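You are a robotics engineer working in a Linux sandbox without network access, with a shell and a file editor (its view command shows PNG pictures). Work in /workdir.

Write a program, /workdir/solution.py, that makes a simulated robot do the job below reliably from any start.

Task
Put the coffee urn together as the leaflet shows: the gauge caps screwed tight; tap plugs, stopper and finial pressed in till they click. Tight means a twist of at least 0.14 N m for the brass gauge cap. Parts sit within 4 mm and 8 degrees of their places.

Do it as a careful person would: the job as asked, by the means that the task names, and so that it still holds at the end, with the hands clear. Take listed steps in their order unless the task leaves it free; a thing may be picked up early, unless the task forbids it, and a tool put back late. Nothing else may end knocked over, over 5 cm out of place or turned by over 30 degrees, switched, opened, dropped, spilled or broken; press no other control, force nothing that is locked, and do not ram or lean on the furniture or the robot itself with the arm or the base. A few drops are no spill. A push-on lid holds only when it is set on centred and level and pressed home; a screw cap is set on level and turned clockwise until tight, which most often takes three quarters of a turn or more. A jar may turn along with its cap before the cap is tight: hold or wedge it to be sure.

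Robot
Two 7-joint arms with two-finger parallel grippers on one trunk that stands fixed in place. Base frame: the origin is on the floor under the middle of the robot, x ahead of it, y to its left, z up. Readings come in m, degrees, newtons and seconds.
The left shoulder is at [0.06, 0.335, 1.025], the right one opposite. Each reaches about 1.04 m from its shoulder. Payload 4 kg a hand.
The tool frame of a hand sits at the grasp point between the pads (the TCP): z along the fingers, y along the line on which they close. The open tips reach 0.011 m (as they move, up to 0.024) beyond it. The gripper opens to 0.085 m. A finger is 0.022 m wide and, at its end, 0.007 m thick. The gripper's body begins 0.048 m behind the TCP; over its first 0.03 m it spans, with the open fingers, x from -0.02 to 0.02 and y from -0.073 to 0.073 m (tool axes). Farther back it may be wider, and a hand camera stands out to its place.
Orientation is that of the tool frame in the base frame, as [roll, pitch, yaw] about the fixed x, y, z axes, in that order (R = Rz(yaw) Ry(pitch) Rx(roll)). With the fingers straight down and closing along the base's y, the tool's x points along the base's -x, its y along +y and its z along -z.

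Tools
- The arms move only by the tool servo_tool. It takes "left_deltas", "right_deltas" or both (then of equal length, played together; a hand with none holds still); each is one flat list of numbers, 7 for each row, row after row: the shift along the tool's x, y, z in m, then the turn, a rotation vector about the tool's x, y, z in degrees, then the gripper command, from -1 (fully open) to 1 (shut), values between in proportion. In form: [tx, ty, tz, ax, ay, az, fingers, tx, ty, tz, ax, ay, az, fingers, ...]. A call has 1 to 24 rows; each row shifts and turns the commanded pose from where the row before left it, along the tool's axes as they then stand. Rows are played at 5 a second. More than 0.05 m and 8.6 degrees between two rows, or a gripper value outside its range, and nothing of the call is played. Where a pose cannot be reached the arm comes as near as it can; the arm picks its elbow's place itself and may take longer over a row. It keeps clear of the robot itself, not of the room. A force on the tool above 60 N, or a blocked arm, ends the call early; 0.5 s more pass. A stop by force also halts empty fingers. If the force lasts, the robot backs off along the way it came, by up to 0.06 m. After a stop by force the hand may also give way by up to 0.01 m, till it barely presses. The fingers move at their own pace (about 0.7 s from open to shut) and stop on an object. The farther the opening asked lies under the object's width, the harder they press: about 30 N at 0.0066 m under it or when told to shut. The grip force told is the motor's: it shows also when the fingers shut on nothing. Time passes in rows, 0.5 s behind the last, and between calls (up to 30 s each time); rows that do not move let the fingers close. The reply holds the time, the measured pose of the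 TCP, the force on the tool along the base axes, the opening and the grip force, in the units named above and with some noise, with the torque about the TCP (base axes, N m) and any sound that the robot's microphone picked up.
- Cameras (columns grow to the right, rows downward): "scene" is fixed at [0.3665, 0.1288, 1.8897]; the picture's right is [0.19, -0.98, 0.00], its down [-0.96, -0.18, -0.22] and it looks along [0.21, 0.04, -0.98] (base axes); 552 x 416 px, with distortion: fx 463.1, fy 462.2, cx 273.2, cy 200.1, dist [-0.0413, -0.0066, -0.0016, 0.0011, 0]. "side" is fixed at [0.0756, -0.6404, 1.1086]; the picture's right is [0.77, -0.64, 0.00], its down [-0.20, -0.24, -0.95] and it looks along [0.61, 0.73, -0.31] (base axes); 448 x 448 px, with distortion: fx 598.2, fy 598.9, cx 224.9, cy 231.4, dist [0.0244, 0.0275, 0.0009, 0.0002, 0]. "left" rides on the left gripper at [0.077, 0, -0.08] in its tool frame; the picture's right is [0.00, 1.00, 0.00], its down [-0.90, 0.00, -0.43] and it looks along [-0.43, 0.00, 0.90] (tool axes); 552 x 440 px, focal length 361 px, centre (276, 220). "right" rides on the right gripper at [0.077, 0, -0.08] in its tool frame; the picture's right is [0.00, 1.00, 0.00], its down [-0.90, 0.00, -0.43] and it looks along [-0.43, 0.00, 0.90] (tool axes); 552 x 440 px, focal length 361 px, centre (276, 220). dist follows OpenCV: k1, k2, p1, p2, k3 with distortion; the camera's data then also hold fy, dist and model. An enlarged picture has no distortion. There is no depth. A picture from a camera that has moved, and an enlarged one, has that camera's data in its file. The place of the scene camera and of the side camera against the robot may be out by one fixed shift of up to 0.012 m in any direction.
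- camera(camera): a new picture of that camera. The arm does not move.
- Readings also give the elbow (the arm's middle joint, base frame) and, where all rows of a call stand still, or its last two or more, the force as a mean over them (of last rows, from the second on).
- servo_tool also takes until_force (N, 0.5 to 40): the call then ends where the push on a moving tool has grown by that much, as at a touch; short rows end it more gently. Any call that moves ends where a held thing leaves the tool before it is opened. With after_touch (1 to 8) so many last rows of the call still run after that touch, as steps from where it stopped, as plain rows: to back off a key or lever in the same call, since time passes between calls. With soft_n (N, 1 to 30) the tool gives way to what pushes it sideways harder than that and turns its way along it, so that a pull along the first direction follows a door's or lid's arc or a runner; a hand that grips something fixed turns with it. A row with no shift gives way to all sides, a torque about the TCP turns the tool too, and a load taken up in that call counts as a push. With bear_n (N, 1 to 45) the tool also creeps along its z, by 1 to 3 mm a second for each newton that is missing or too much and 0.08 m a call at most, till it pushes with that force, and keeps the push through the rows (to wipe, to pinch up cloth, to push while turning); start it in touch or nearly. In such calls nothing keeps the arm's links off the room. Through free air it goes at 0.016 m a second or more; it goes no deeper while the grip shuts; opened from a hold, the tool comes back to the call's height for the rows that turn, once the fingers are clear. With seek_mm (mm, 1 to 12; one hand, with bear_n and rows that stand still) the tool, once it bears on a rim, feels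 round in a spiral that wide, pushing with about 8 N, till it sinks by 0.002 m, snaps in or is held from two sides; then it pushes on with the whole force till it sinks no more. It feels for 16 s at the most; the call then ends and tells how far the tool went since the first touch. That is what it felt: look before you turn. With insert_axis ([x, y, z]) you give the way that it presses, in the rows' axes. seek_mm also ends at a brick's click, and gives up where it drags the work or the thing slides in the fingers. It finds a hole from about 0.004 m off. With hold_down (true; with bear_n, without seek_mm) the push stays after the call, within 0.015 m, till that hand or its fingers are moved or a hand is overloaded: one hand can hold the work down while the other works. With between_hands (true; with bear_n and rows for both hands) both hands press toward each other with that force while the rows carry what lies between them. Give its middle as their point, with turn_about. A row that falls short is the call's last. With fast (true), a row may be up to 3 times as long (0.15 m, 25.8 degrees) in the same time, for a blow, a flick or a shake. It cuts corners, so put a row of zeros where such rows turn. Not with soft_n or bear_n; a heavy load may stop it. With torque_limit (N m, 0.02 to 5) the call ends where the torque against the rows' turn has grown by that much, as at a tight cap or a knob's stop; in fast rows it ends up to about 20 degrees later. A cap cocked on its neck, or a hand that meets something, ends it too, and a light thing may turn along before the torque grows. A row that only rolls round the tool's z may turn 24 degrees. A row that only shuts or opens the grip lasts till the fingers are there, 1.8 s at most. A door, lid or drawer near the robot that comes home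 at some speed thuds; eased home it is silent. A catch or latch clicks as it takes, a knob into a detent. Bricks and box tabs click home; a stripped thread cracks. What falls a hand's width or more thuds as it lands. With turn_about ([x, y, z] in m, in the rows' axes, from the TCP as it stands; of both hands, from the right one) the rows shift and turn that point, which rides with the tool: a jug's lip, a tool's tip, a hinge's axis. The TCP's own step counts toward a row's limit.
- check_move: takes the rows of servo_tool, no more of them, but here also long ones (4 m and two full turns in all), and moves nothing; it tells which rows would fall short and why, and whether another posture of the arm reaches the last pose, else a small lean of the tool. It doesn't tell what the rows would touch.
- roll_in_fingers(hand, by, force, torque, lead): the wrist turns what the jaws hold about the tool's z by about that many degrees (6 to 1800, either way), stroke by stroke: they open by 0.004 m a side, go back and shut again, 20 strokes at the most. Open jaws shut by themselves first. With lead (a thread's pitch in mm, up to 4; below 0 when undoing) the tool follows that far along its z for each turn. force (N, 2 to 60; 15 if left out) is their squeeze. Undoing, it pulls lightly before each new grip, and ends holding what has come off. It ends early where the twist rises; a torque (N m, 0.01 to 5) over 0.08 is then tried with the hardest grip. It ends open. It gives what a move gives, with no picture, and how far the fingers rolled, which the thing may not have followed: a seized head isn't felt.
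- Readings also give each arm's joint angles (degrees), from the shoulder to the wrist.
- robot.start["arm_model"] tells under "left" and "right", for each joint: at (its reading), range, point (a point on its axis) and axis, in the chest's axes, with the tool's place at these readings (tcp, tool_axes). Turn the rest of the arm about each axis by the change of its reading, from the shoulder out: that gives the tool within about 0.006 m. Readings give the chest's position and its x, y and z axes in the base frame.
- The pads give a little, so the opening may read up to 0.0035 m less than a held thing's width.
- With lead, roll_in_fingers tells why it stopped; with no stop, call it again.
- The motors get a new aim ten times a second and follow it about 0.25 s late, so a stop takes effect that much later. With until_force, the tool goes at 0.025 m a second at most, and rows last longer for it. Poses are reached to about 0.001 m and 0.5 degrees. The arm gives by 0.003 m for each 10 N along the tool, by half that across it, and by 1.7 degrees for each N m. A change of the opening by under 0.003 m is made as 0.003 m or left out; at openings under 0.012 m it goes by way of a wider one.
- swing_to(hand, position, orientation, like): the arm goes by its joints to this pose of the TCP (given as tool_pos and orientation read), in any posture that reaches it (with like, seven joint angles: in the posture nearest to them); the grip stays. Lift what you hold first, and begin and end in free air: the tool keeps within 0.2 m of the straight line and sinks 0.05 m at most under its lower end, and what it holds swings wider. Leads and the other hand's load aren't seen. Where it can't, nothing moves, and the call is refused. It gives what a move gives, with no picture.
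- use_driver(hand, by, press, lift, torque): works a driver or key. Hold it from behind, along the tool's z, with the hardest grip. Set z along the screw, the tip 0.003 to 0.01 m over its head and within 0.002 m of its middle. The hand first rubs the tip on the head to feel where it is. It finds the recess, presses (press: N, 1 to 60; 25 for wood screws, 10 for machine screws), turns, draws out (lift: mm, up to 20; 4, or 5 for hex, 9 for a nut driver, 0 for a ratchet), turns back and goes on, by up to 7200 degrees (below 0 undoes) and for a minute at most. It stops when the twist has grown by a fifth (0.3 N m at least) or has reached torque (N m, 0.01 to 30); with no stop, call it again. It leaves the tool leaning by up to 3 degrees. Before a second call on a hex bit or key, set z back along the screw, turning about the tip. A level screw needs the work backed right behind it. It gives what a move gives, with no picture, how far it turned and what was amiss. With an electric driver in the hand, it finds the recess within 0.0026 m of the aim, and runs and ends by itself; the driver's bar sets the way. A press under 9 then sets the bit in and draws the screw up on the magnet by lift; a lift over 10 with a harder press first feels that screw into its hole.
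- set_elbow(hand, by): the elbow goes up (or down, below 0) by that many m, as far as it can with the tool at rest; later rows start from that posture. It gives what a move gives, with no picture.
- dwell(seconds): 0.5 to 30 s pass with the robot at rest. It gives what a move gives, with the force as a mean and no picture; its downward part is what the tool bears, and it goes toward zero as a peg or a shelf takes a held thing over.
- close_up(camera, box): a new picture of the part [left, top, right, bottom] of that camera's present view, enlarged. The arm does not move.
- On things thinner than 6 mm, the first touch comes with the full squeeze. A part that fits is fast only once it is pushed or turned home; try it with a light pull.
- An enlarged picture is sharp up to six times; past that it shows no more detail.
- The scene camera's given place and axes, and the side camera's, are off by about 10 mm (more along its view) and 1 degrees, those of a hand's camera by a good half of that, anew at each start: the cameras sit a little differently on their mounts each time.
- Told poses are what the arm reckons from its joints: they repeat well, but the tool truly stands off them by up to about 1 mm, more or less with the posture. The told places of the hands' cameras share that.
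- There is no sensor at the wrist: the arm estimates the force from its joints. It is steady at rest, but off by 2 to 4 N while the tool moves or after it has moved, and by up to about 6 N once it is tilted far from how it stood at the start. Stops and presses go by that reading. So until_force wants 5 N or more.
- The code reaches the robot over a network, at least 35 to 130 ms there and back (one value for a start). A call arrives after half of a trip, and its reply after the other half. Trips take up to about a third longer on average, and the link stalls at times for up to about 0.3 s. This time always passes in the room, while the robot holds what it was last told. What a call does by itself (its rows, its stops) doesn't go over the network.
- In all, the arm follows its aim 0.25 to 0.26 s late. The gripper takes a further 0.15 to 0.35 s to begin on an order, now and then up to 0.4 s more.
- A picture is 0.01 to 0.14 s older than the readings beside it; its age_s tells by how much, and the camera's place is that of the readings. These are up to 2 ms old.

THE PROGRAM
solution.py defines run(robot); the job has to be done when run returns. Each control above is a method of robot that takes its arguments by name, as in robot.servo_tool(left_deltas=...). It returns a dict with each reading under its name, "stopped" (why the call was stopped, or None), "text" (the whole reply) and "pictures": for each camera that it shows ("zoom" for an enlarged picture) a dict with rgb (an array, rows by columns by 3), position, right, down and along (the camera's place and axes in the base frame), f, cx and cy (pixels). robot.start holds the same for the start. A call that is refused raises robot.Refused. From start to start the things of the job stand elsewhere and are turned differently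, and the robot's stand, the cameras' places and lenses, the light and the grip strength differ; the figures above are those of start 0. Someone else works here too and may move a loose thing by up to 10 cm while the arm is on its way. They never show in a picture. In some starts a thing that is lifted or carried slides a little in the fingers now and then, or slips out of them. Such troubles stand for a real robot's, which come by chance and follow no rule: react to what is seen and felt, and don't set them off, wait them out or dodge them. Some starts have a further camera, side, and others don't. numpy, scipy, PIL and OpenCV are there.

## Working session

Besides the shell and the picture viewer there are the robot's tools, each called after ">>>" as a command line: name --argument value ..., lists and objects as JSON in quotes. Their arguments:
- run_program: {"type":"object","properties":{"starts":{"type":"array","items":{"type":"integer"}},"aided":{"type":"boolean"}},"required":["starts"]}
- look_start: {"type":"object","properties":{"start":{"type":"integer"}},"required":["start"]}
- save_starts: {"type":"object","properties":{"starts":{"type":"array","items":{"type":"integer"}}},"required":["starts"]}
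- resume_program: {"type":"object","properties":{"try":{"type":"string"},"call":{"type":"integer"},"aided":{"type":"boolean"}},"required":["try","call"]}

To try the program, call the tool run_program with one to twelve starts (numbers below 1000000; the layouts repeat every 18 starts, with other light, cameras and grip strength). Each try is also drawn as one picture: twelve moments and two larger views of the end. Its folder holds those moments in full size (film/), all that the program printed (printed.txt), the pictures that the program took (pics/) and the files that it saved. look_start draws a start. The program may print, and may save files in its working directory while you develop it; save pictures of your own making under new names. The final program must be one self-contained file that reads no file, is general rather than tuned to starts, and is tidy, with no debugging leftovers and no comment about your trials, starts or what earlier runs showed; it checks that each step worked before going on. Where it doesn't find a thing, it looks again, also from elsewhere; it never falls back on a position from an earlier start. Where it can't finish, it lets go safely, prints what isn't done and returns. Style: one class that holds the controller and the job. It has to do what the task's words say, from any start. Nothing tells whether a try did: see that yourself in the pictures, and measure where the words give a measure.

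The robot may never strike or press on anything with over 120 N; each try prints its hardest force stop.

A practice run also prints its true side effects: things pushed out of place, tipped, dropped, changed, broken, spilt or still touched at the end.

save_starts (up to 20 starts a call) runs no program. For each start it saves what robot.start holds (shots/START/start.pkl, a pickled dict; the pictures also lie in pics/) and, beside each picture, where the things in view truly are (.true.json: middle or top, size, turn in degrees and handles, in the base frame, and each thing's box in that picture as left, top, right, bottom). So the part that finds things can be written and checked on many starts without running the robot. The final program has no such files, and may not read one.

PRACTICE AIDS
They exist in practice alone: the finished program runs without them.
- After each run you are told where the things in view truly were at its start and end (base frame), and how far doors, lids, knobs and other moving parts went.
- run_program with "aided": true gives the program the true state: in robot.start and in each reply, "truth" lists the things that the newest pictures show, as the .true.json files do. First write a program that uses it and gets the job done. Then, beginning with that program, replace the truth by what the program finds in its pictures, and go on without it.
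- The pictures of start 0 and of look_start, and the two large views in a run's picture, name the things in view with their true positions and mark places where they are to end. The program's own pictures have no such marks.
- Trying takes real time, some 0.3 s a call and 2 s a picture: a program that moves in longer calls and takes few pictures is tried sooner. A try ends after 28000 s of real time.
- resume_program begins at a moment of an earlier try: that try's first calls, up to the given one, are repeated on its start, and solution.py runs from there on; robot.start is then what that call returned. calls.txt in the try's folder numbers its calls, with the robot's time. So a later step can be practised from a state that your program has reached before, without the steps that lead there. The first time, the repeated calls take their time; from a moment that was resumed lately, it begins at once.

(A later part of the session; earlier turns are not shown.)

```bash
cd /workdir; sed 's/\["right joints.*//' runs/006_start0/printed.txt | cut -c1-600
```

```text
t=2.6 (0.7s) left [0.3994 0.4504 1.1009] err [-0.6  0.4  0.9] [-0.1 -0.1 -0.1] F=[0.4, 0.8, -0.6] T=[-0.24, -0.23, -0.11] w=0.0853 gf=0.1 stop=None ["left joints allow a turn about the tool's z of: [40.0, -360.0]"]
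t=5.6 (0.9s) right [ 0.4803 -0.1997  1.    ] err [0.3 0.3 0. ] [-0.2 -0.1  0. ] F=[0.7, -0.4, -0.1] T=[0.08, 0.1, 0.02] w=0.0853 gf=0.0 stop=None 
---
t=8.3 (1.2s) right [ 0.593  -0.1224  0.9341] err [-0.7  0.6  0. ] [ 0.32 -0.1  -0.07] F=[-0.8, 0.0, 2.6] T=[-0.1, 0.07, 0.02] w=0.0853 gf=0.0 stop=None 
t=9.4 (0.4s) right [ 0.5933 -0.1228  0.9345] err [-0.4  0.2  0.4] [ 0.27 -0.22  0.08] F=[-1.0, -0.1, 2.1] T=[-0.13, 0.03, 0.01] w=0.0853 gf=0.0 stop=None []
t=10.2 (0.2s) right [ 0.5932 -0.1228  0.9344] err [-0.5  0.2  0.3] [ 0.24 -0.13  0.08] F=[-1.0, -0.2, 2.2] T=[-0.11, 0.05, 0.02] w=0.0853 gf=0.1 stop=None 
t=11.2 (0.2s) right [ 0.5938 -0.1232  0.934 ] err [ 0.1 -0.2 -0.1] [-0.36  0.19  0.07] F=[-0.2, -0.2, 2.6] T=[-0.06, 0.15, -0.02] w=0.0853 gf=0.1 stop=None 
t=12.0 (0.4s) right [ 0.5937 -0.1235  0.9338] err [ 0.  -0.5 -0.3] [ 0.24 -0.13 -0.02] F=[-0.3, 0.2, 2.7] T=[-0.03, 0.11, -0.04] w=0.0853 gf=0.1 stop=None 
t=12.9 (0.3s) right [ 0.5935 -0.1223  0.934 ] err [-0.2  0.7 -0.1] [ 0.27 -0.22  0.08] F=[0.2, 0.0, 2.6] T=[-0.02, 0.21, 0.01] w=0.0853 gf=0.0 stop=None 
t=13.7 (0.2s) right [ 0.5935 -0.1224  0.935 ] err [-0.2  0.6  0.9] [ 0.24 -0.13  0.08] F=[0.0, 0.4, 2.2] T=[-0.1, 0.18, -0.01] w=0.0853 gf=0.0 stop=None 
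t=14.5 (0.3s) right [ 0.5935 -0.1224  0.935 ] err [-0.2  0.6  0.9] [ 0.24 -0.13  0.08] F=[0.0, 0.4, 2.2] T=[-0.1, 0.18, -0.01] w=0.0853 gf=0.0 stop=None 
t=15.3 (0.3s) right [ 0.5944 -0.1222  0.9352] err [0.7 0.8 1.1] [ 0.24 -0.13  0.08] F=[-0.3, 0.6, 2.3] T=[-0.15, 0.14, -0.03] w=0.0853 gf=0.1 stop=None 
t=16.7 (0.4s) right [ 0.5935 -0.123   0.9036] err [-0.2  0.  -0.5] [-0.39  0.28  0.07] F=[-0.2, 0.6, 2.2] T=[-0.16, 0.16, -0.01] w=0.0853 gf=0.0 stop=None 
t=17.6 (0.4s) right [ 0.5938 -0.1234  0.9047] err [ 0.1 -0.4  0.6] [ 0.12 -0.06 -0.26] F=[0.6, 1.4, 1.7] T=[-0.25, 0.22, -0.05] w=0.0853 gf=0.1 stop=None 
---
t=19.0 (0.4s) right [ 0.5318 -0.0688  1.0209] err [ 0.1 -0.1 -0.4] [ 0.03 -0.09 -0.3 ] F=[0.0, 0.8, 1.6] T=[-0.13, -0.01, -0.22] w=0.0853 gf=0.1 stop=None 
t=20.1 (0.2s) right [ 0.5317 -0.0684  1.0211] err [ 0.   0.3 -0.2] [ 0.09  0.03 -0.26] F=[-0.2, 0.8, 1.8] T=[-0.12, -0.03, -0.24] w=0.0853 gf=0.0 stop=None []
t=20.9 (0.2s) right [ 0.5317 -0.0684  1.0211] err [ 0.   0.3 -0.2] [ 0.09  0.03 -0.26] F=[-0.1, 0.8, 1.5] T=[-0.1, -0.04, -0.23] w=0.0853 gf=0.0 stop=None 
t=21.8 (0.2s) right [ 0.5316 -0.0684  1.0211] err [-0.1  0.3 -0.2] [0.09 0.03 0.24] F=[0.3, 0.8, 1.7] T=[-0.08, 0.05, -0.21] w=0.0853 gf=0.1 stop=None 
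t=22.6 (0.4s) right [ 0.5317 -0.0685  1.0212] err [ 0.   0.2 -0.1] [0.09 0.03 0.24] F=[0.3, 0.9, 1.5] T=[-0.09, 0.05, -0.22] w=0.0853 gf=0.0 stop=None 
t=23.5 (0.3s) right [ 0.532  -0.0691  1.0212] err [ 0.3 -0.4 -0.1] [-0.46 -0.06 -0.31] F=[0.6, 1.2, 1.0] T=[-0.12, 0.09, -0.2] w=0.0853 gf=0.1 stop=None 
t=24.3 (0.3s) right [ 0.5319 -0.069   1.0213] err [ 0.2 -0.3  0. ] [-0.43 -0.15 -0.31] F=[0.7, 1.2, 1.1] T=[-0.12, 0.11, -0.19] w=0.0853 gf=0.2 stop=None 
t=25.1 (0.3s) right [ 0.5319 -0.069   1.0213] err [ 0.2 -0.3  0. ] [-0.43 -0.15 -0.31] F=[0.7, 1.2, 1.1] T=[-0.13, 0.11, -0.21] w=0.0853 gf=0.0 stop=None 
t=25.9 (0.2s) right [ 0.5319 -0.069   1.0213] err [ 0.2 -0.3  0. ] [-0.43 -0.15 -0.31] F=[0.9, 1.1, 1.1] T=[-0.11, 0.13, -0.19] w=0.0853 gf=0.1 stop=None 
t=27.4 (0.4s) right [ 0.5321 -0.0687  0.9919] err [ 0.4 -0.   0.6] [0.05 0.13 0.24] F=[0.8, 0.2, 0.9] T=[-0.02, 0.06, -0.01] w=0.0853 gf=0.1 stop=None 
t=28.2 (0.5s) right [ 0.532  -0.0682  0.9912] err [ 0.3  0.5 -0.1] [-0.03  0.09 -0.3 ] F=[0.8, 0.3, 1.0] T=[-0.05, 0.08, -0.01] w=0.0853 gf=0.2 stop=None 
---
t=29.2 (0.3s) right [ 0.5903 -0.0768  0.9842] err [-0.4  0.3 -0.2] [0.05 0.13 0.24] F=[0.5, 0.2, 1.6] T=[0.02, 0.2, 0.03] w=0.0853 gf=0.0 stop=None 
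t=30.3 (0.2s) right [ 0.5904 -0.0771  0.9843] err [-0.3 -0.  -0.1] [ 0.03 -0.09  0.2 ] F=[0.6, 0.0, 1.3] T=[0.03, 0.2, 0.03] w=0.0853 gf=0.0 stop=None []
t=31.1 (0.2s) right [ 0.5904 -0.0771  0.9843] err [-0.3 -0.  -0.1] [ 0.03 -0.09  0.2 ] F=[0.6, -0.1, 1.4] T=[0.04, 0.21, 0.03] w=0.0853 gf=0.1 stop=None 
t=32.0 (0.3s) right [ 0.5904 -0.0771  0.9843] err [-0.3 -0.  -0.1] [ 0.03 -0.09  0.2 ] F=[0.6, 0.0, 1.5] T=[0.03, 0.22, 0.03] w=0.0853 gf=0.1 stop=None 
t=32.8 (0.3s) right [ 0.591  -0.0769  0.9841] err [ 0.3  0.2 -0.3] [ 0.09  0.03 -0.26] F=[0.8, -0.4, 1.2] T=[0.03, 0.17, 0.09] w=0.0853 gf=0.0 stop=None 
t=33.6 (0.4s) right [ 0.5903 -0.0768  0.9852] err [-0.4  0.3  0.8] [ 0.12 -0.06 -0.26] F=[1.2, 0.2, 1.5] T=[-0.02, 0.25, 0.08] w=0.0853 gf=0.0 stop=None 
t=34.4 (0.2s) right [ 0.5907 -0.0769  0.9845] err [0.  0.2 0.1] [ 0.03 -0.09 -0.3 ] F=[0.9, 0.0, 1.3] T=[0.01, 0.19, 0.05] w=0.0853 gf=0.1 stop=None 
t=35.2 (0.2s) right [ 0.5907 -0.0769  0.9845] err [0.  0.2 0.1] [ 0.03 -0.09 -0.3 ] F=[1.1, 0.0, 1.3] T=[0.0, 0.22, 0.05] w=0.0853 gf=0.1 stop=None 
t=36.1 (0.3s) right [ 0.592  -0.0769  0.9856] err [1.3 0.2 1.2] [ 0.  -0.  -0.3] F=[1.3, 0.5, 1.0] T=[-0.06, 0.23, 0.04] w=0.0853 gf=0.0 stop=None 
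t=37.5 (0.4s) right [ 0.5898 -0.0765  0.954 ] err [-0.9  0.6 -0.4] [ 0.03 -0.09  0.2 ] F=[0.7, 0.5, 2.0] T=[-0.17, 0.19, -0.02] w=0.0853 gf=0.1 stop=None 
t=38.3 (0.3s) right [ 0.5911 -0.0774  0.9553] err [ 0.4 -0.3  0.9] [ 0.12 -0.06  0.24] F=[0.8, 1.1, 1.7] T=[-0.23, 0.24, -0.06] w=0.0853 gf=0.1 stop=None 
---
t=39.3 (0.5s) right [ 0.6232 -0.0681  0.9287] err [-0.3  0.3 -1.6] [ 0.05  0.12 -0.26] F=[0.2, 0.2, 1.1] T=[-0.07, 0.11, -0.09] w=0.0853 gf=0.1 stop=None 
t=40.5 (0.2s) right [ 0.6229 -0.0683  0.929 ] err [-0.6  0.1 -1.3] [ 0.09  0.03 -0.26] F=[-0.1, 0.0, 0.9] T=[-0.04, 0.07, -0.1] w=0.0853 gf=0.0 stop=None []
t=41.3 (0.2s) right [ 0.6229 -0.0683  0.9289] err [-0.6  0.1 -1.4] [ 0.09  0.03 -0.26] F=[0.1, -0.1, 0.9] T=[-0.03, 0.08, -0.1] w=0.0853 gf=0.0 stop=None 
t=42.1 (0.3s) right [ 0.6239 -0.0684  0.9312] err [0.4 0.  0.9] [0.09 0.03 0.24] F=[0.0, 0.4, 1.0] T=[-0.12, 0.12, -0.08] w=0.0853 gf=0.1 stop=None 
t=42.9 (0.3s) right [ 0.6241 -0.0688  0.9295] err [ 0.6 -0.4 -0.8] [-0.29  0.   -0.13] F=[0.3, 0.6, 0.6] T=[-0.21, 0.06, -0.03] w=0.0853 gf=0.1 stop=None 
t=43.8 (0.2s) right [ 0.6228 -0.0674  0.9305] err [-0.7  1.   0.2] [-0.29  0.   -0.13] F=[-0.2, 0.2, 1.0] T=[-0.08, 0.04, -0.03] w=0.0853 gf=0.0 stop=None 
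t=44.6 (0.4s) right [ 0.623  -0.0676  0.9306] err [-0.5  0.8  0.3] [-0.29  0.   -0.13] F=[-0.2, 0.1, 0.8] T=[-0.06, 0.03, -0.02] w=0.0853 gf=0.1 stop=None 
t=45.4 (0.3s) right [ 0.6229 -0.0676  0.9305] err [-0.6  0.8  0.2] [-0.29  0.   -0.13] F=[-0.2, 0.1, 0.8] T=[-0.06, 0.03, -0.01] w=0.0853 gf=0.0 stop=None 
t=46.2 (0.2s) right [ 0.623  -0.0676  0.9305] err [-0.5  0.8  0.2] [-0.29  0.   -0.13] F=[-0.2, 0.2, 0.8] T=[-0.07, 0.02, -0.02] w=0.0853 gf=0.1 stop=None 
t=47.7 (0.5s) right [ 0.6239 -0.0683  0.9005] err [0.4 0.1 0.2] [ 0.22  0.19 -0.07] F=[0.0, -0.4, 2.5] T=[-0.06, 0.2, 0.11] w=0.0853 gf=0.0 stop=None 
t=48.5 (0.3s) right [ 0.6242 -0.0686  0.901 ] err [ 0.7 -0.2  0.7] [0.17 0.06 0.28] F=[0.3, -0.6, 2.6] T=[-0.02, 0.22, 0.15] w=0.0853 gf=0.0 stop=None 
{'stopped': None, 'text': 'every row is in reach', 'every row is in reach': '', 'pictures': {}}
t: 50.8
left_tool_pos: [0.3998, 0.4499, 1.1004]
left_orientation: [179.9, -0.1, 179.9]
left_wrist_force: [-0.4, 1.1, -0.9]
left_ft_torque: [-0.25, -0.2, -0.07]
left_width: 0.0853
left_gripper_force: 0.2
left_joint angles: [-75.7, 22.3, -80.5, 88.0, 22.0, 88.4, 175.4]
left_elbow: [0.0869, 0.4812, 1.4171]
right_tool_pos: [0.4997, -0.3002, 1.0495]
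right_orientation: [-179.8, -20.1, -0.1]
right_wrist_force: [0.8, 0.8, 1.0]
right_ft_torque: [-0.16, 0.14, -0.17]
right_width: 0.0853
right_gripper_force: 0.1
right_joint angles: [0.0, 5.3, -5.2, 103.9, 2.6, 50.7, -6.4]
right_elbow: [0.098, -0.3352, 1.4441]
chest position: [-0.0001, -0.0001, 1.0248]
chest axes: [[1.0, -0.0001, 0.0], [0.0001, 1.0, 0.0], [0.0, 0.0, 1.0]]
t: 51.7
left_tool_pos: [0.3997, 0.45, 1.1004]
left_orientation: [179.9, -0.1, 179.9]
left_wrist_force: [-0.4, 1.0, -0.8]
left_ft_torque: [-0.25, -0.21, -0.06]
left_width: 0.0853
left_gripper_force: 0.0
left_joint angles: [-75.8, 22.2, -80.5, 88.0, 22.0, 88.4, 175.4]
left_elbow: [0.0869, 0.4812, 1.4171]
right_tool_pos: [0.4997, -0.3002, 1.0499]
right_orientation: [-179.8, -20.1, 0.0]
right_wrist_force: [0.7, 0.9, 0.9]
right_ft_torque: [-0.16, 0.14, -0.16]
right_width: 0.0853
right_gripper_force: 0.1
right_joint angles: [0.0, 5.3, -5.2, 103.8, 2.7, 50.9, -6.4]
right_elbow: [0.098, -0.3352, 1.4441]
right hand out of reach, approached as far as the arm can: row 1
chest position: [-0.0001, -0.0001, 1.0248]
chest axes: [[1.0, 0.0, 0.0], [0.0, 1.0, 0.0], [0.0, 0.0, 1.0]]
```

```bash
cd /workdir; ls; ls dev tools runs; cat dev/base.py; cat dev/e4.py
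```

```text
dev
pics
runs
shots
solution.py
start0
tools
v
dev:
ba.py
base.py
cams0.pkl
e1.py
e2.py
e3.py
e4.py
geo.py
mount.py
mount2.py
t1.py
t2.py
t3.py
t4.py
t5.py
t6.py
t7.py
urn0.pkl
urn1.pkl
urn2.pkl

runs:
001_start0
003_start0
004_start0
005_start0
006_start0

tools:
lp.py
mont.py
import numpy as np, pickle, time, os, cv2
from scipy.spatial.transform import Rotation as Rot

def rpy(o): return Rot.from_euler('xyz', o, degrees=True).as_matrix()
def tool_R(yaw=0., tilt=0., roll=0.):
    """fingers down; yaw about vertical, tilt>0: fingers point forward"""
    return (Rot.from_euler('z',yaw,degrees=True)*Rot.from_euler('y',-tilt,degrees=True)*Rot.from_euler('x',roll,degrees=True)).as_matrix()@np.diag([-1.,1,-1])
def look_pose(target, dist, yaw, tilt):
    R=tool_R(yaw,tilt)
    cam=np.array(target)-dist*(R@np.array([-0.4295,0,0.903]))
    return cam-R@np.array([0.077,0,-0.08]),R
class Dev:
    def __init__(s, robot):
        s.r=robot; s.last=robot.start; s.g={'left':-1.,'right':-1.}; s.n=0; s.log=[]
        s.truth=robot.start.get('truth')
    def pose(s,h):
        return np.array(s.last[h+'_tool_pos']), rpy(s.last[h+'_orientation'])
    def call(s,name,**k):
        t=time.time()
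        r=getattr(s.r,name)(**k)
        s.dt=time.time()-t
        if 'left_tool_pos' in r: s.last=r
        if r.get('truth'): s.truth=r['truth']
        return r
    def rows(s,p0,R0,p1,R1,g,step=0.04,turn=8.,n=None):
        rv=Rot.from_matrix(R0.T@R1).as_rotvec()
        if n is None: n=int(max(1,np.ceil(np.linalg.norm(p1-p0)/step),np.ceil(np.degrees(np.linalg.norm(rv))/turn)))
        out=[]
        for i in range(n):
            Ri=R0@Rot.from_rotvec(rv*i/n).as_matrix()
            out.append([*(Ri.T@(p1-p0)/n),*np.degrees(rv/n),g])
        return out
    def go(s,h,p,R=None,g=None,step=0.04,turn=8.,hold=0,quiet=False,**k):
        p0,R0=s.pose(h)
        if R is None: R=R0
        if g is not None: s.g[h]=g
        p=np.array(p,float)
        rows=s.rows(p0,R0,p,R,s.g[h],step,turn)+[[0,0,0,0,0,0,s.g[h]]]*hold
        for i in range(0,len(rows),24):
            r=s.call('servo_tool',**{h+'_deltas':[float(x) for row in rows[i:i+24] for x in row]},**k)
            if r['stopped']: break
        if not quiet: s.show(h,r,p,R)
        return r
    def show(s,h,r,p=None,R=None):
        p1,R1=s.pose(h)
        e='' if p is None else f"err {np.round((p1-p)*1000,1)} {np.round(Rot.from_matrix(R1@R.T).as_rotvec(degrees=True),2)}"
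        extra=[l for l in r['text'].split('\n') if not l.startswith(('left_','right_','chest','t:'))]
        print(f"t={r['t']:.1f} ({s.dt:.1f}s) {h} {p1} {e} F={r[h+'_wrist_force']} T={r[h+'_ft_torque']} w={r[h+'_width']} gf={r[h+'_gripper_force']} stop={r['stopped']} {extra}")
    def grip(s,h,w=None,g=None,**k):
        s.g[h]=g if g is not None else float(np.clip(1-2*w/0.085,-1,1))
        r=s.call('servo_tool',**{h+'_deltas':[0,0,0,0,0,0,s.g[h]]},**k); s.show(h,r); return r
    def pic(s,cam,box=None,tag=''):
        if box is None: r=s.call('camera',camera=cam); P=r['pictures'][cam]
        else: r=s.call('close_up',camera=cam,box=[int(b) for b in box]); P=r['pictures']['zoom']
        P=dict(P); P['cam']=cam; P['tag']=tag; P['read']={k:v for k,v in s.last.items() if k not in('pictures','text','arm_model')}; P['truth']=r.get('truth')
        s.log.append(P); print('pic',len(s.log)-1,cam,tag)
        return P
    def zoom_at(s,cam,X,half,P=None,tag=''):
        if cam in('left','right'):
            p,R=s.pose(cam); c=p+R@np.array([0.077,0,-0.08]); A=np.array([[0,1,0],[-0.903,0,-0.4295],[-0.4295,0,0.903]])@R.T; f,cx,cy=361.1,276,220; W,H=552,440
        else:
            P=s.r.start['pictures'][cam] if P is None else P; c=P['position'];A=np.array([P['right'],P['down'],P['along']]);f,cx,cy=P['f'],P['cx'],P['cy'];H,W=P['rgb'].shape[:2]
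        q=A@(np.array(X)-c); u,v=cx+f*q[0]/q[2],cy+f*q[1]/q[2]; hv=f*half/q[2]; hu=hv*W/H
        u=np.clip(u,hu,W-hu); v=np.clip(v,hv,H-hv)
        return s.pic(cam,[max(0,u-hu),max(0,v-hv),min(W,u+hu),min(H,v+hv)],tag)
    def save(s,name='log.pkl'):
        pickle.dump(s.log,open(name,'wb'))
def hand(yaw,tilt): return tool_R(yaw+180,-tilt)
def tip(w): return 0.0243-0.05715*(1-np.sqrt(1-((w/2-0.0062)/0.05715)**2))
def grasp(xy,zlow,yaw,tilt,w,a=0.003):
    R=hand(yaw,tilt); hd=np.array([np.cos(np.radians(yaw)),np.sin(np.radians(yaw)),0])
    return np.array([xy[0],xy[1],zlow])-a*hd-R@np.array([-0.011,0,tip(w)]),R
def run(robot):
    d=Dev(robot)
    d.go('left',[0.4,0.45,1.1],tool_R(0,0))
    d.go('right',[0.48,-0.2,1.0],tool_R(-90,0))
    R=hand(20,25)
    rng=np.random.default_rng(0)
    for k in range(4):
        p=np.array([0.58,-0.1,0.98])+rng.uniform(-.05,.05,3)
        print('---')
        d.go('right',p,R)
        r=d.call('dwell',seconds=0.5); d.show('right',r,p,R)
        r=d.call('servo_tool',right_deltas=[0,0,0,0,0,0,-1]); d.show('right',r,p,R)
        for j in range(3): d.go('right',p,R)
        for j in range(3):
            r=d.call('servo_tool',right_deltas=[0.0003,0,0,0,0,0,-1]); d.show('right',r,p,R)
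        p=p-[0,0,0.03]
        d.go('right',p,R,step=0.01)
        d.go('right',p,R)
    r=d.call('check_move',right_deltas=[0,0,0.3,0,0,0,-1]); print(r)
    r=d.call('swing_to',hand='right',position=[0.5,-0.3,1.05],orientation=[180,-20,0]); print(r['text'])
    r=d.call('set_elbow',hand='right',by=0.1); print(r['text'])
```

```bash
cd /workdir; cat dev/geo.py; cat dev/t4.py; cat tools/mont.py tools/lp.py
```

```text
import pickle,numpy as np,cv2
from scipy.spatial.transform import Rotation as Rot
from scipy.optimize import least_squares
from scipy.ndimage import map_coordinates
np.set_printoptions(precision=4,suppress=True,linewidth=200)
def load(f):
    L=pickle.load(open(f,'rb'))
    for P in L:
        u,_,vt=np.linalg.svd(np.array([P['right'],P['down'],P['along']])); P['A']=u@vt
    return L
def cam(P,x):
    return P['position']+P['A'].T@x[:3], Rot.from_rotvec(x[3:6]).as_matrix()@P['A']
def proj(P,x,X):
    c,A=cam(P,x); q=(np.asarray(X)-c)@A.T
    return np.stack([P['cx']+P['f']*q[...,0]/q[...,2],P['cy']+P['f']*q[...,1]/q[...,2]],-1)
def ray(P,x,uv):
    c,A=cam(P,x); r=np.array([(uv[0]-P['cx'])/P['f'],(uv[1]-P['cy'])/P['f'],1])@A
    return c,r/np.linalg.norm(r)
def tri(rs):
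    M=sum(np.eye(3)-np.outer(r,r) for c,r in rs); b=sum((np.eye(3)-np.outer(r,r))@c for c,r in rs)
    X=np.linalg.solve(M,b); return X,max(np.linalg.norm(np.cross(X-c,r)) for c,r in rs)
def onz(c,r,z): return c+r*(z-c[2])/r[2]
def rectify(P,x,c,half,n=400,ax=((0,-1,0),(-1,0,0))):
    s=np.linspace(-half,half,n); U,V=np.meshgrid(s,s)
    X=np.array(c)+U[...,None]*np.array(ax[0])+V[...,None]*np.array(ax[1])
    uv=(proj(P,x,X)-0.5).astype(np.float32)
    return cv2.remap(P['rgb'],uv[...,0],uv[...,1],cv2.INTER_CUBIC)
def tile(ims,cols,out):
    h=max(i.shape[0] for i in ims);w=max(i.shape[1] for i in ims)
    M=np.zeros((h*((len(ims)+cols-1)//cols),w*cols,3),np.uint8)
    for k,i in enumerate(ims): M[k//cols*h:k//cols*h+i.shape[0],k%cols*w:k%cols*w+i.shape[1]]=i
    cv2.imwrite(out,M[...,::-1])
def ruler(im,half,step=0.002):
    im=im.copy(); n=im.shape[0]
    for k in range(-int(half/step),int(half/step)+1):
        p=int(round((k*step/half+1)/2*(n-1))); l=8 if k%5==0 else 3
        cv2.line(im,(p,n//2-l),(p,n//2+l),(255,0,255),1); cv2.line(im,(n//2-l,p),(n//2+l,p),(255,0,255),1)
    return im
def circ(c,r,n=48,a0=0,a1=2*np.pi):
    a=a0+(np.arange(n)+.5)/n*(a1-a0)
    return np.array(c)+r*np.c_[np.cos(a),np.sin(a),0*a], np.c_[-np.sin(a),np.cos(a),0*a]
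def seg(a,b,n=20,m=0.08):
    a=np.array(a,float);b=np.array(b,float);s=np.linspace(m,1-m,n)[:,None]
    return a+s*(b-a),np.tile((b-a)/np.linalg.norm(b-a),(n,1))
def prep(P):
    if 'im' not in P: P['im']=cv2.GaussianBlur(np.sqrt(P['rgb'].astype(np.float32)/255+0.01),(0,0),0.7)
    return P['im']
def edges(P,x,X,T,w):
    """w in metres; returns idx, edge uv, normals, strength, m/px"""
    c,A=cam(P,x); dep=(X-c)@A[2]
    uv=proj(P,x,X); t=proj(P,x,X+1e-4*T)-uv; t/=np.linalg.norm(t,axis=1)[:,None]+1e-12; n=np.c_[t[:,1],-t[:,0]]
    H,W=P['rgb'].shape[:2]; wp=max(1.5,w*P['f']/max(np.median(dep),.02))
    ok=np.where((dep>.02)&(uv[:,0]>wp+3)&(uv[:,0]<W-wp-3)&(uv[:,1]>wp+3)&(uv[:,1]<H-wp-3))[0]
    if len(ok)<3: return None
    uv,n,t=uv[ok],n[ok],t[ok]; s=np.arange(-wp-1,wp+1.01,0.5)
    im=prep(P); pr=0
    for k in(-1.5,0,1.5):
        q=(uv[:,None]+s[None,:,None]*n[:,None]+k*t[:,None]-.5).astype(np.float32); pr=pr+cv2.remap(im,q[...,0],q[...,1],cv2.INTER_LINEAR)/3
    g=np.linalg.norm(pr[:,2:]-pr[:,:-2],axis=2); s=s[1:-1]
    pk=(g[:,1:-1]>=g[:,:-2])&(g[:,1:-1]>g[:,2:])
    sc=np.where(pk,g[:,1:-1],0)*np.exp(-.5*(s[1:-1]/wp/0.7)**2); j=sc.argmax(1)+1; i=np.arange(len(j))
    a,b,cc=g[i,j-1],g[i,j],g[i,j+1]; off=s[j]+0.5*np.clip(0.5*(a-cc)/(a-2*b+cc-1e-9),-.5,.5)
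    good=(sc.max(1)>0.025)
    return ok[good],(uv+off[:,None]*n)[good],n[good],b[good],(dep[ok]/P['f'])[good]
def fitmodel(views,model,p0,free,x0,ws,pose_sig=0.0004,fix_cam=False,verbose=True):
    """views: list of (P,group)"""
    G=sorted(set(g for P,g in views)); p=dict(p0); x=np.array(x0,float); e=np.zeros((len(G),3))
    def pts(p,P,x,g,e):
        cs=model(p,cam(P,x)[0]); return np.concatenate([c[1][0] for c in cs])+e[G.index(g)],np.concatenate([c[1][1] for c in cs]),np.concatenate([[c[0]]*len(c[1][0]) for c in cs])
    for w in ws:
        O=[]
        for P,g in views:
            X,T,nm=pts(p,P,x,g,e); o=edges(P,x,X,T,w)
            if o is not None and len(o[0]): O.append((P,g,o,nm[o[0]]))
        def unpack(v):
            q=dict(p); q.update(zip(free,v[:len(free)])); return q,(x if fix_cam else v[len(free):len(free)+6]),v[len(free)+6:].reshape(-1,3)
        def res(v):
            q,xx,ee=unpack(v); out=[]
            for P,g,(i,uv,n,b,mp),_ in O:
                X=pts(q,P,xx,g,ee)[0][i]; out.append(((proj(P,xx,X)-uv)*n).sum(1)*mp)
            return np.concatenate(out)
        v=np.r_[[p[k] for k in free],x,e.ravel()]
        J=np.array([(res(v+np.eye(len(v))[k]*1e-6)-res(v))/1e-6 for k in range(len(v))]).T; r0=res(v); dv=np.zeros(len(v))
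        Pr=np.r_[np.full(len(free),1/0.01**2),np.full(6,1/0.01**2),np.full(e.size,1/pose_sig**2)]; m=np.r_[np.zeros(len(free)+6),e.ravel()]
        for it in range(10):
            r=r0+J@dv; wt=1/(1+(r/(w/4))**2)**2/0.0005**2
            dv=-np.linalg.solve(J.T@(J*wt[:,None])+np.diag(Pr),J.T@(wt*r0)+Pr*m)
        p,x,e=unpack(v+dv); r=r0+J@dv
        if verbose: print('w',w,'n',len(r),'mad',np.median(np.abs(r))*1000,'cam',x[:3]*1000,np.degrees(x[3:]))
    nm=np.concatenate([o[3] for o in O])
    if verbose:
        print({k:(int((nm==k).sum()),round(float(np.median(np.abs(r[nm==k])))*1000,2)) for k in sorted(set(map(str,nm)))})
        print({k:round(float(p[k])*1000,2) for k in free}); print('pose err',np.round(e*1000,2).tolist())
    return p,x,e,G
def overlay(P,x,cs,e=0,sc=1.0):
    im=cv2.resize(P['rgb'],None,fx=sc,fy=sc,interpolation=cv2.INTER_CUBIC)
    for n,(X,T) in cs:
        for u in proj(P,x,X+e)*sc-.5:
            if np.abs(u).max()<5000: cv2.circle(im,(int(u[0]*16),int(u[1]*16)),12,(255,0,255),-1,cv2.LINE_AA,4)
    return im[::-1,::-1]
from geo import *
import t3
from t3 import L
p,x,e=pickle.load(open('dev/urn0.pkl','rb'))
p.update({k:v/1000 for k,v in dict(x=716.2,gx=95,tx=151.3,fx=0,zr=918.2,zr3=916.7,rr=76.2,rr2=73.2,rr3=71.7,zd=910,zm=908,rm=56.8,rm2=54.6).items()})
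def model(p,c):
    o=[]
    if c is None: c=np.array([0,0,2.])
    for s in(-1,1):
        o.append(('side0',seg([-p['px']+.002,s*p['py'],p['z0'] if s*(c[1]-p['y'])>p['py'] else p['zw']],[-p['pw'],s*p['py'],p['z0'] if s*(c[1]-p['y'])>p['py'] else p['zw']])))
        o.append(('side1',seg([-p['pw'],s*p['py'],p['z0'] if s*(c[1]-p['y'])>p['py'] else p['zp']],[-p['pb'],s*p['py'],p['z0'] if s*(c[1]-p['y'])>p['py'] else p['zp']])))
        o.append(('col',circ([-p['gx'],s*p['gy'],p['zc']],p['rc'],32)))
    z=p['z0'] if c[0]<p['x']-p['px'] else p['zp']
    o.append(('front',seg([-p['px'],-.07,z],[-p['px'],.07,z],40)))
    R=Rot.from_euler('z',p['yaw']).as_matrix()
    return t3.model(p,c)+[(n,(X@R.T+[p['x'],p['y'],0],T@R.T)) for n,(X,T) in o]
if __name__=='__main__':
    views=[(L[i],i//6) for i in range(54) if i%6 in(1,2,3,4,5)]
    p,x,e,G=fitmodel(views,model,p,[k for k in p if k not in('pb','pw','zc2')],x,[.001,.001,.0007,.0007,.0005,.0005])
    pickle.dump((p,x,e),open('dev/urn1.pkl','wb'))
    tile([overlay(L[i],x,model(p,cam(L[i],x)[0]),e[i//6],1.15) for i in(1,4,16,13,14,34,31,46,44)],3,'v/a.png')
#!/usr/bin/env python3
import sys
from PIL import Image, ImageDraw
# mont.py out cols scale files...
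out,cols,sc=sys.argv[1],int(sys.argv[2]),float(sys.argv[3])
fs=sys.argv[4:]
ims=[Image.open(f).convert('RGB') for f in fs]
ims=[i.resize((int(i.width*sc),int(i.height*sc)),Image.LANCZOS) for i in ims]
w=max(i.width for i in ims);h=max(i.height for i in ims)
rows=(len(ims)+cols-1)//cols
M=Image.new('RGB',(w*cols,h*rows))
for k,i in enumerate(ims):
    d=ImageDraw.Draw(i); d.text((2,2),'/'.join(fs[k].split('/')[-3:]).replace('/pics','').replace('.png',''),fill=(255,255,0))
    M.paste(i,((k%cols)*w,(k//cols)*h))
M.save(out)
#!/usr/bin/env python3
# lp.py log.pkl out cols scale idx...   (hand pictures are shown turned by 180 deg with -r)
import sys,pickle,numpy as np
from PIL import Image, ImageDraw
a=sys.argv[1:]; rot='-r' in a; a=[x for x in a if x!='-r']
L=pickle.load(open(a[0],'rb')); out,cols,sc=a[1],int(a[2]),float(a[3])
idx=[]
for x in a[4:]:
    if '-' in x: i,j=x.split('-'); idx+=range(int(i),min(int(j)+1,len(L)))
    else: idx.append(int(x))
if not idx: idx=range(len(L))
ims=[]
for i in idx:
    im=Image.fromarray(L[i]['rgb'])
    if rot and L[i]['cam'] in('left','right'): im=im.rotate(180)
    im=im.resize((int(im.width*sc),int(im.height*sc)),Image.LANCZOS); ImageDraw.Draw(im).text((2,2),f"{i} {L[i]['cam']} {L[i].get('tag','')}",fill=(255,0,255)); ims.append(im)
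w=max(i.width for i in ims);h=max(i.height for i in ims)
M=Image.new('RGB',(w*cols,h*((len(ims)+cols-1)//cols)))
for k,i in enumerate(ims): M.paste(i,((k%cols)*w,(k//cols)*h))
M.save(out)
```

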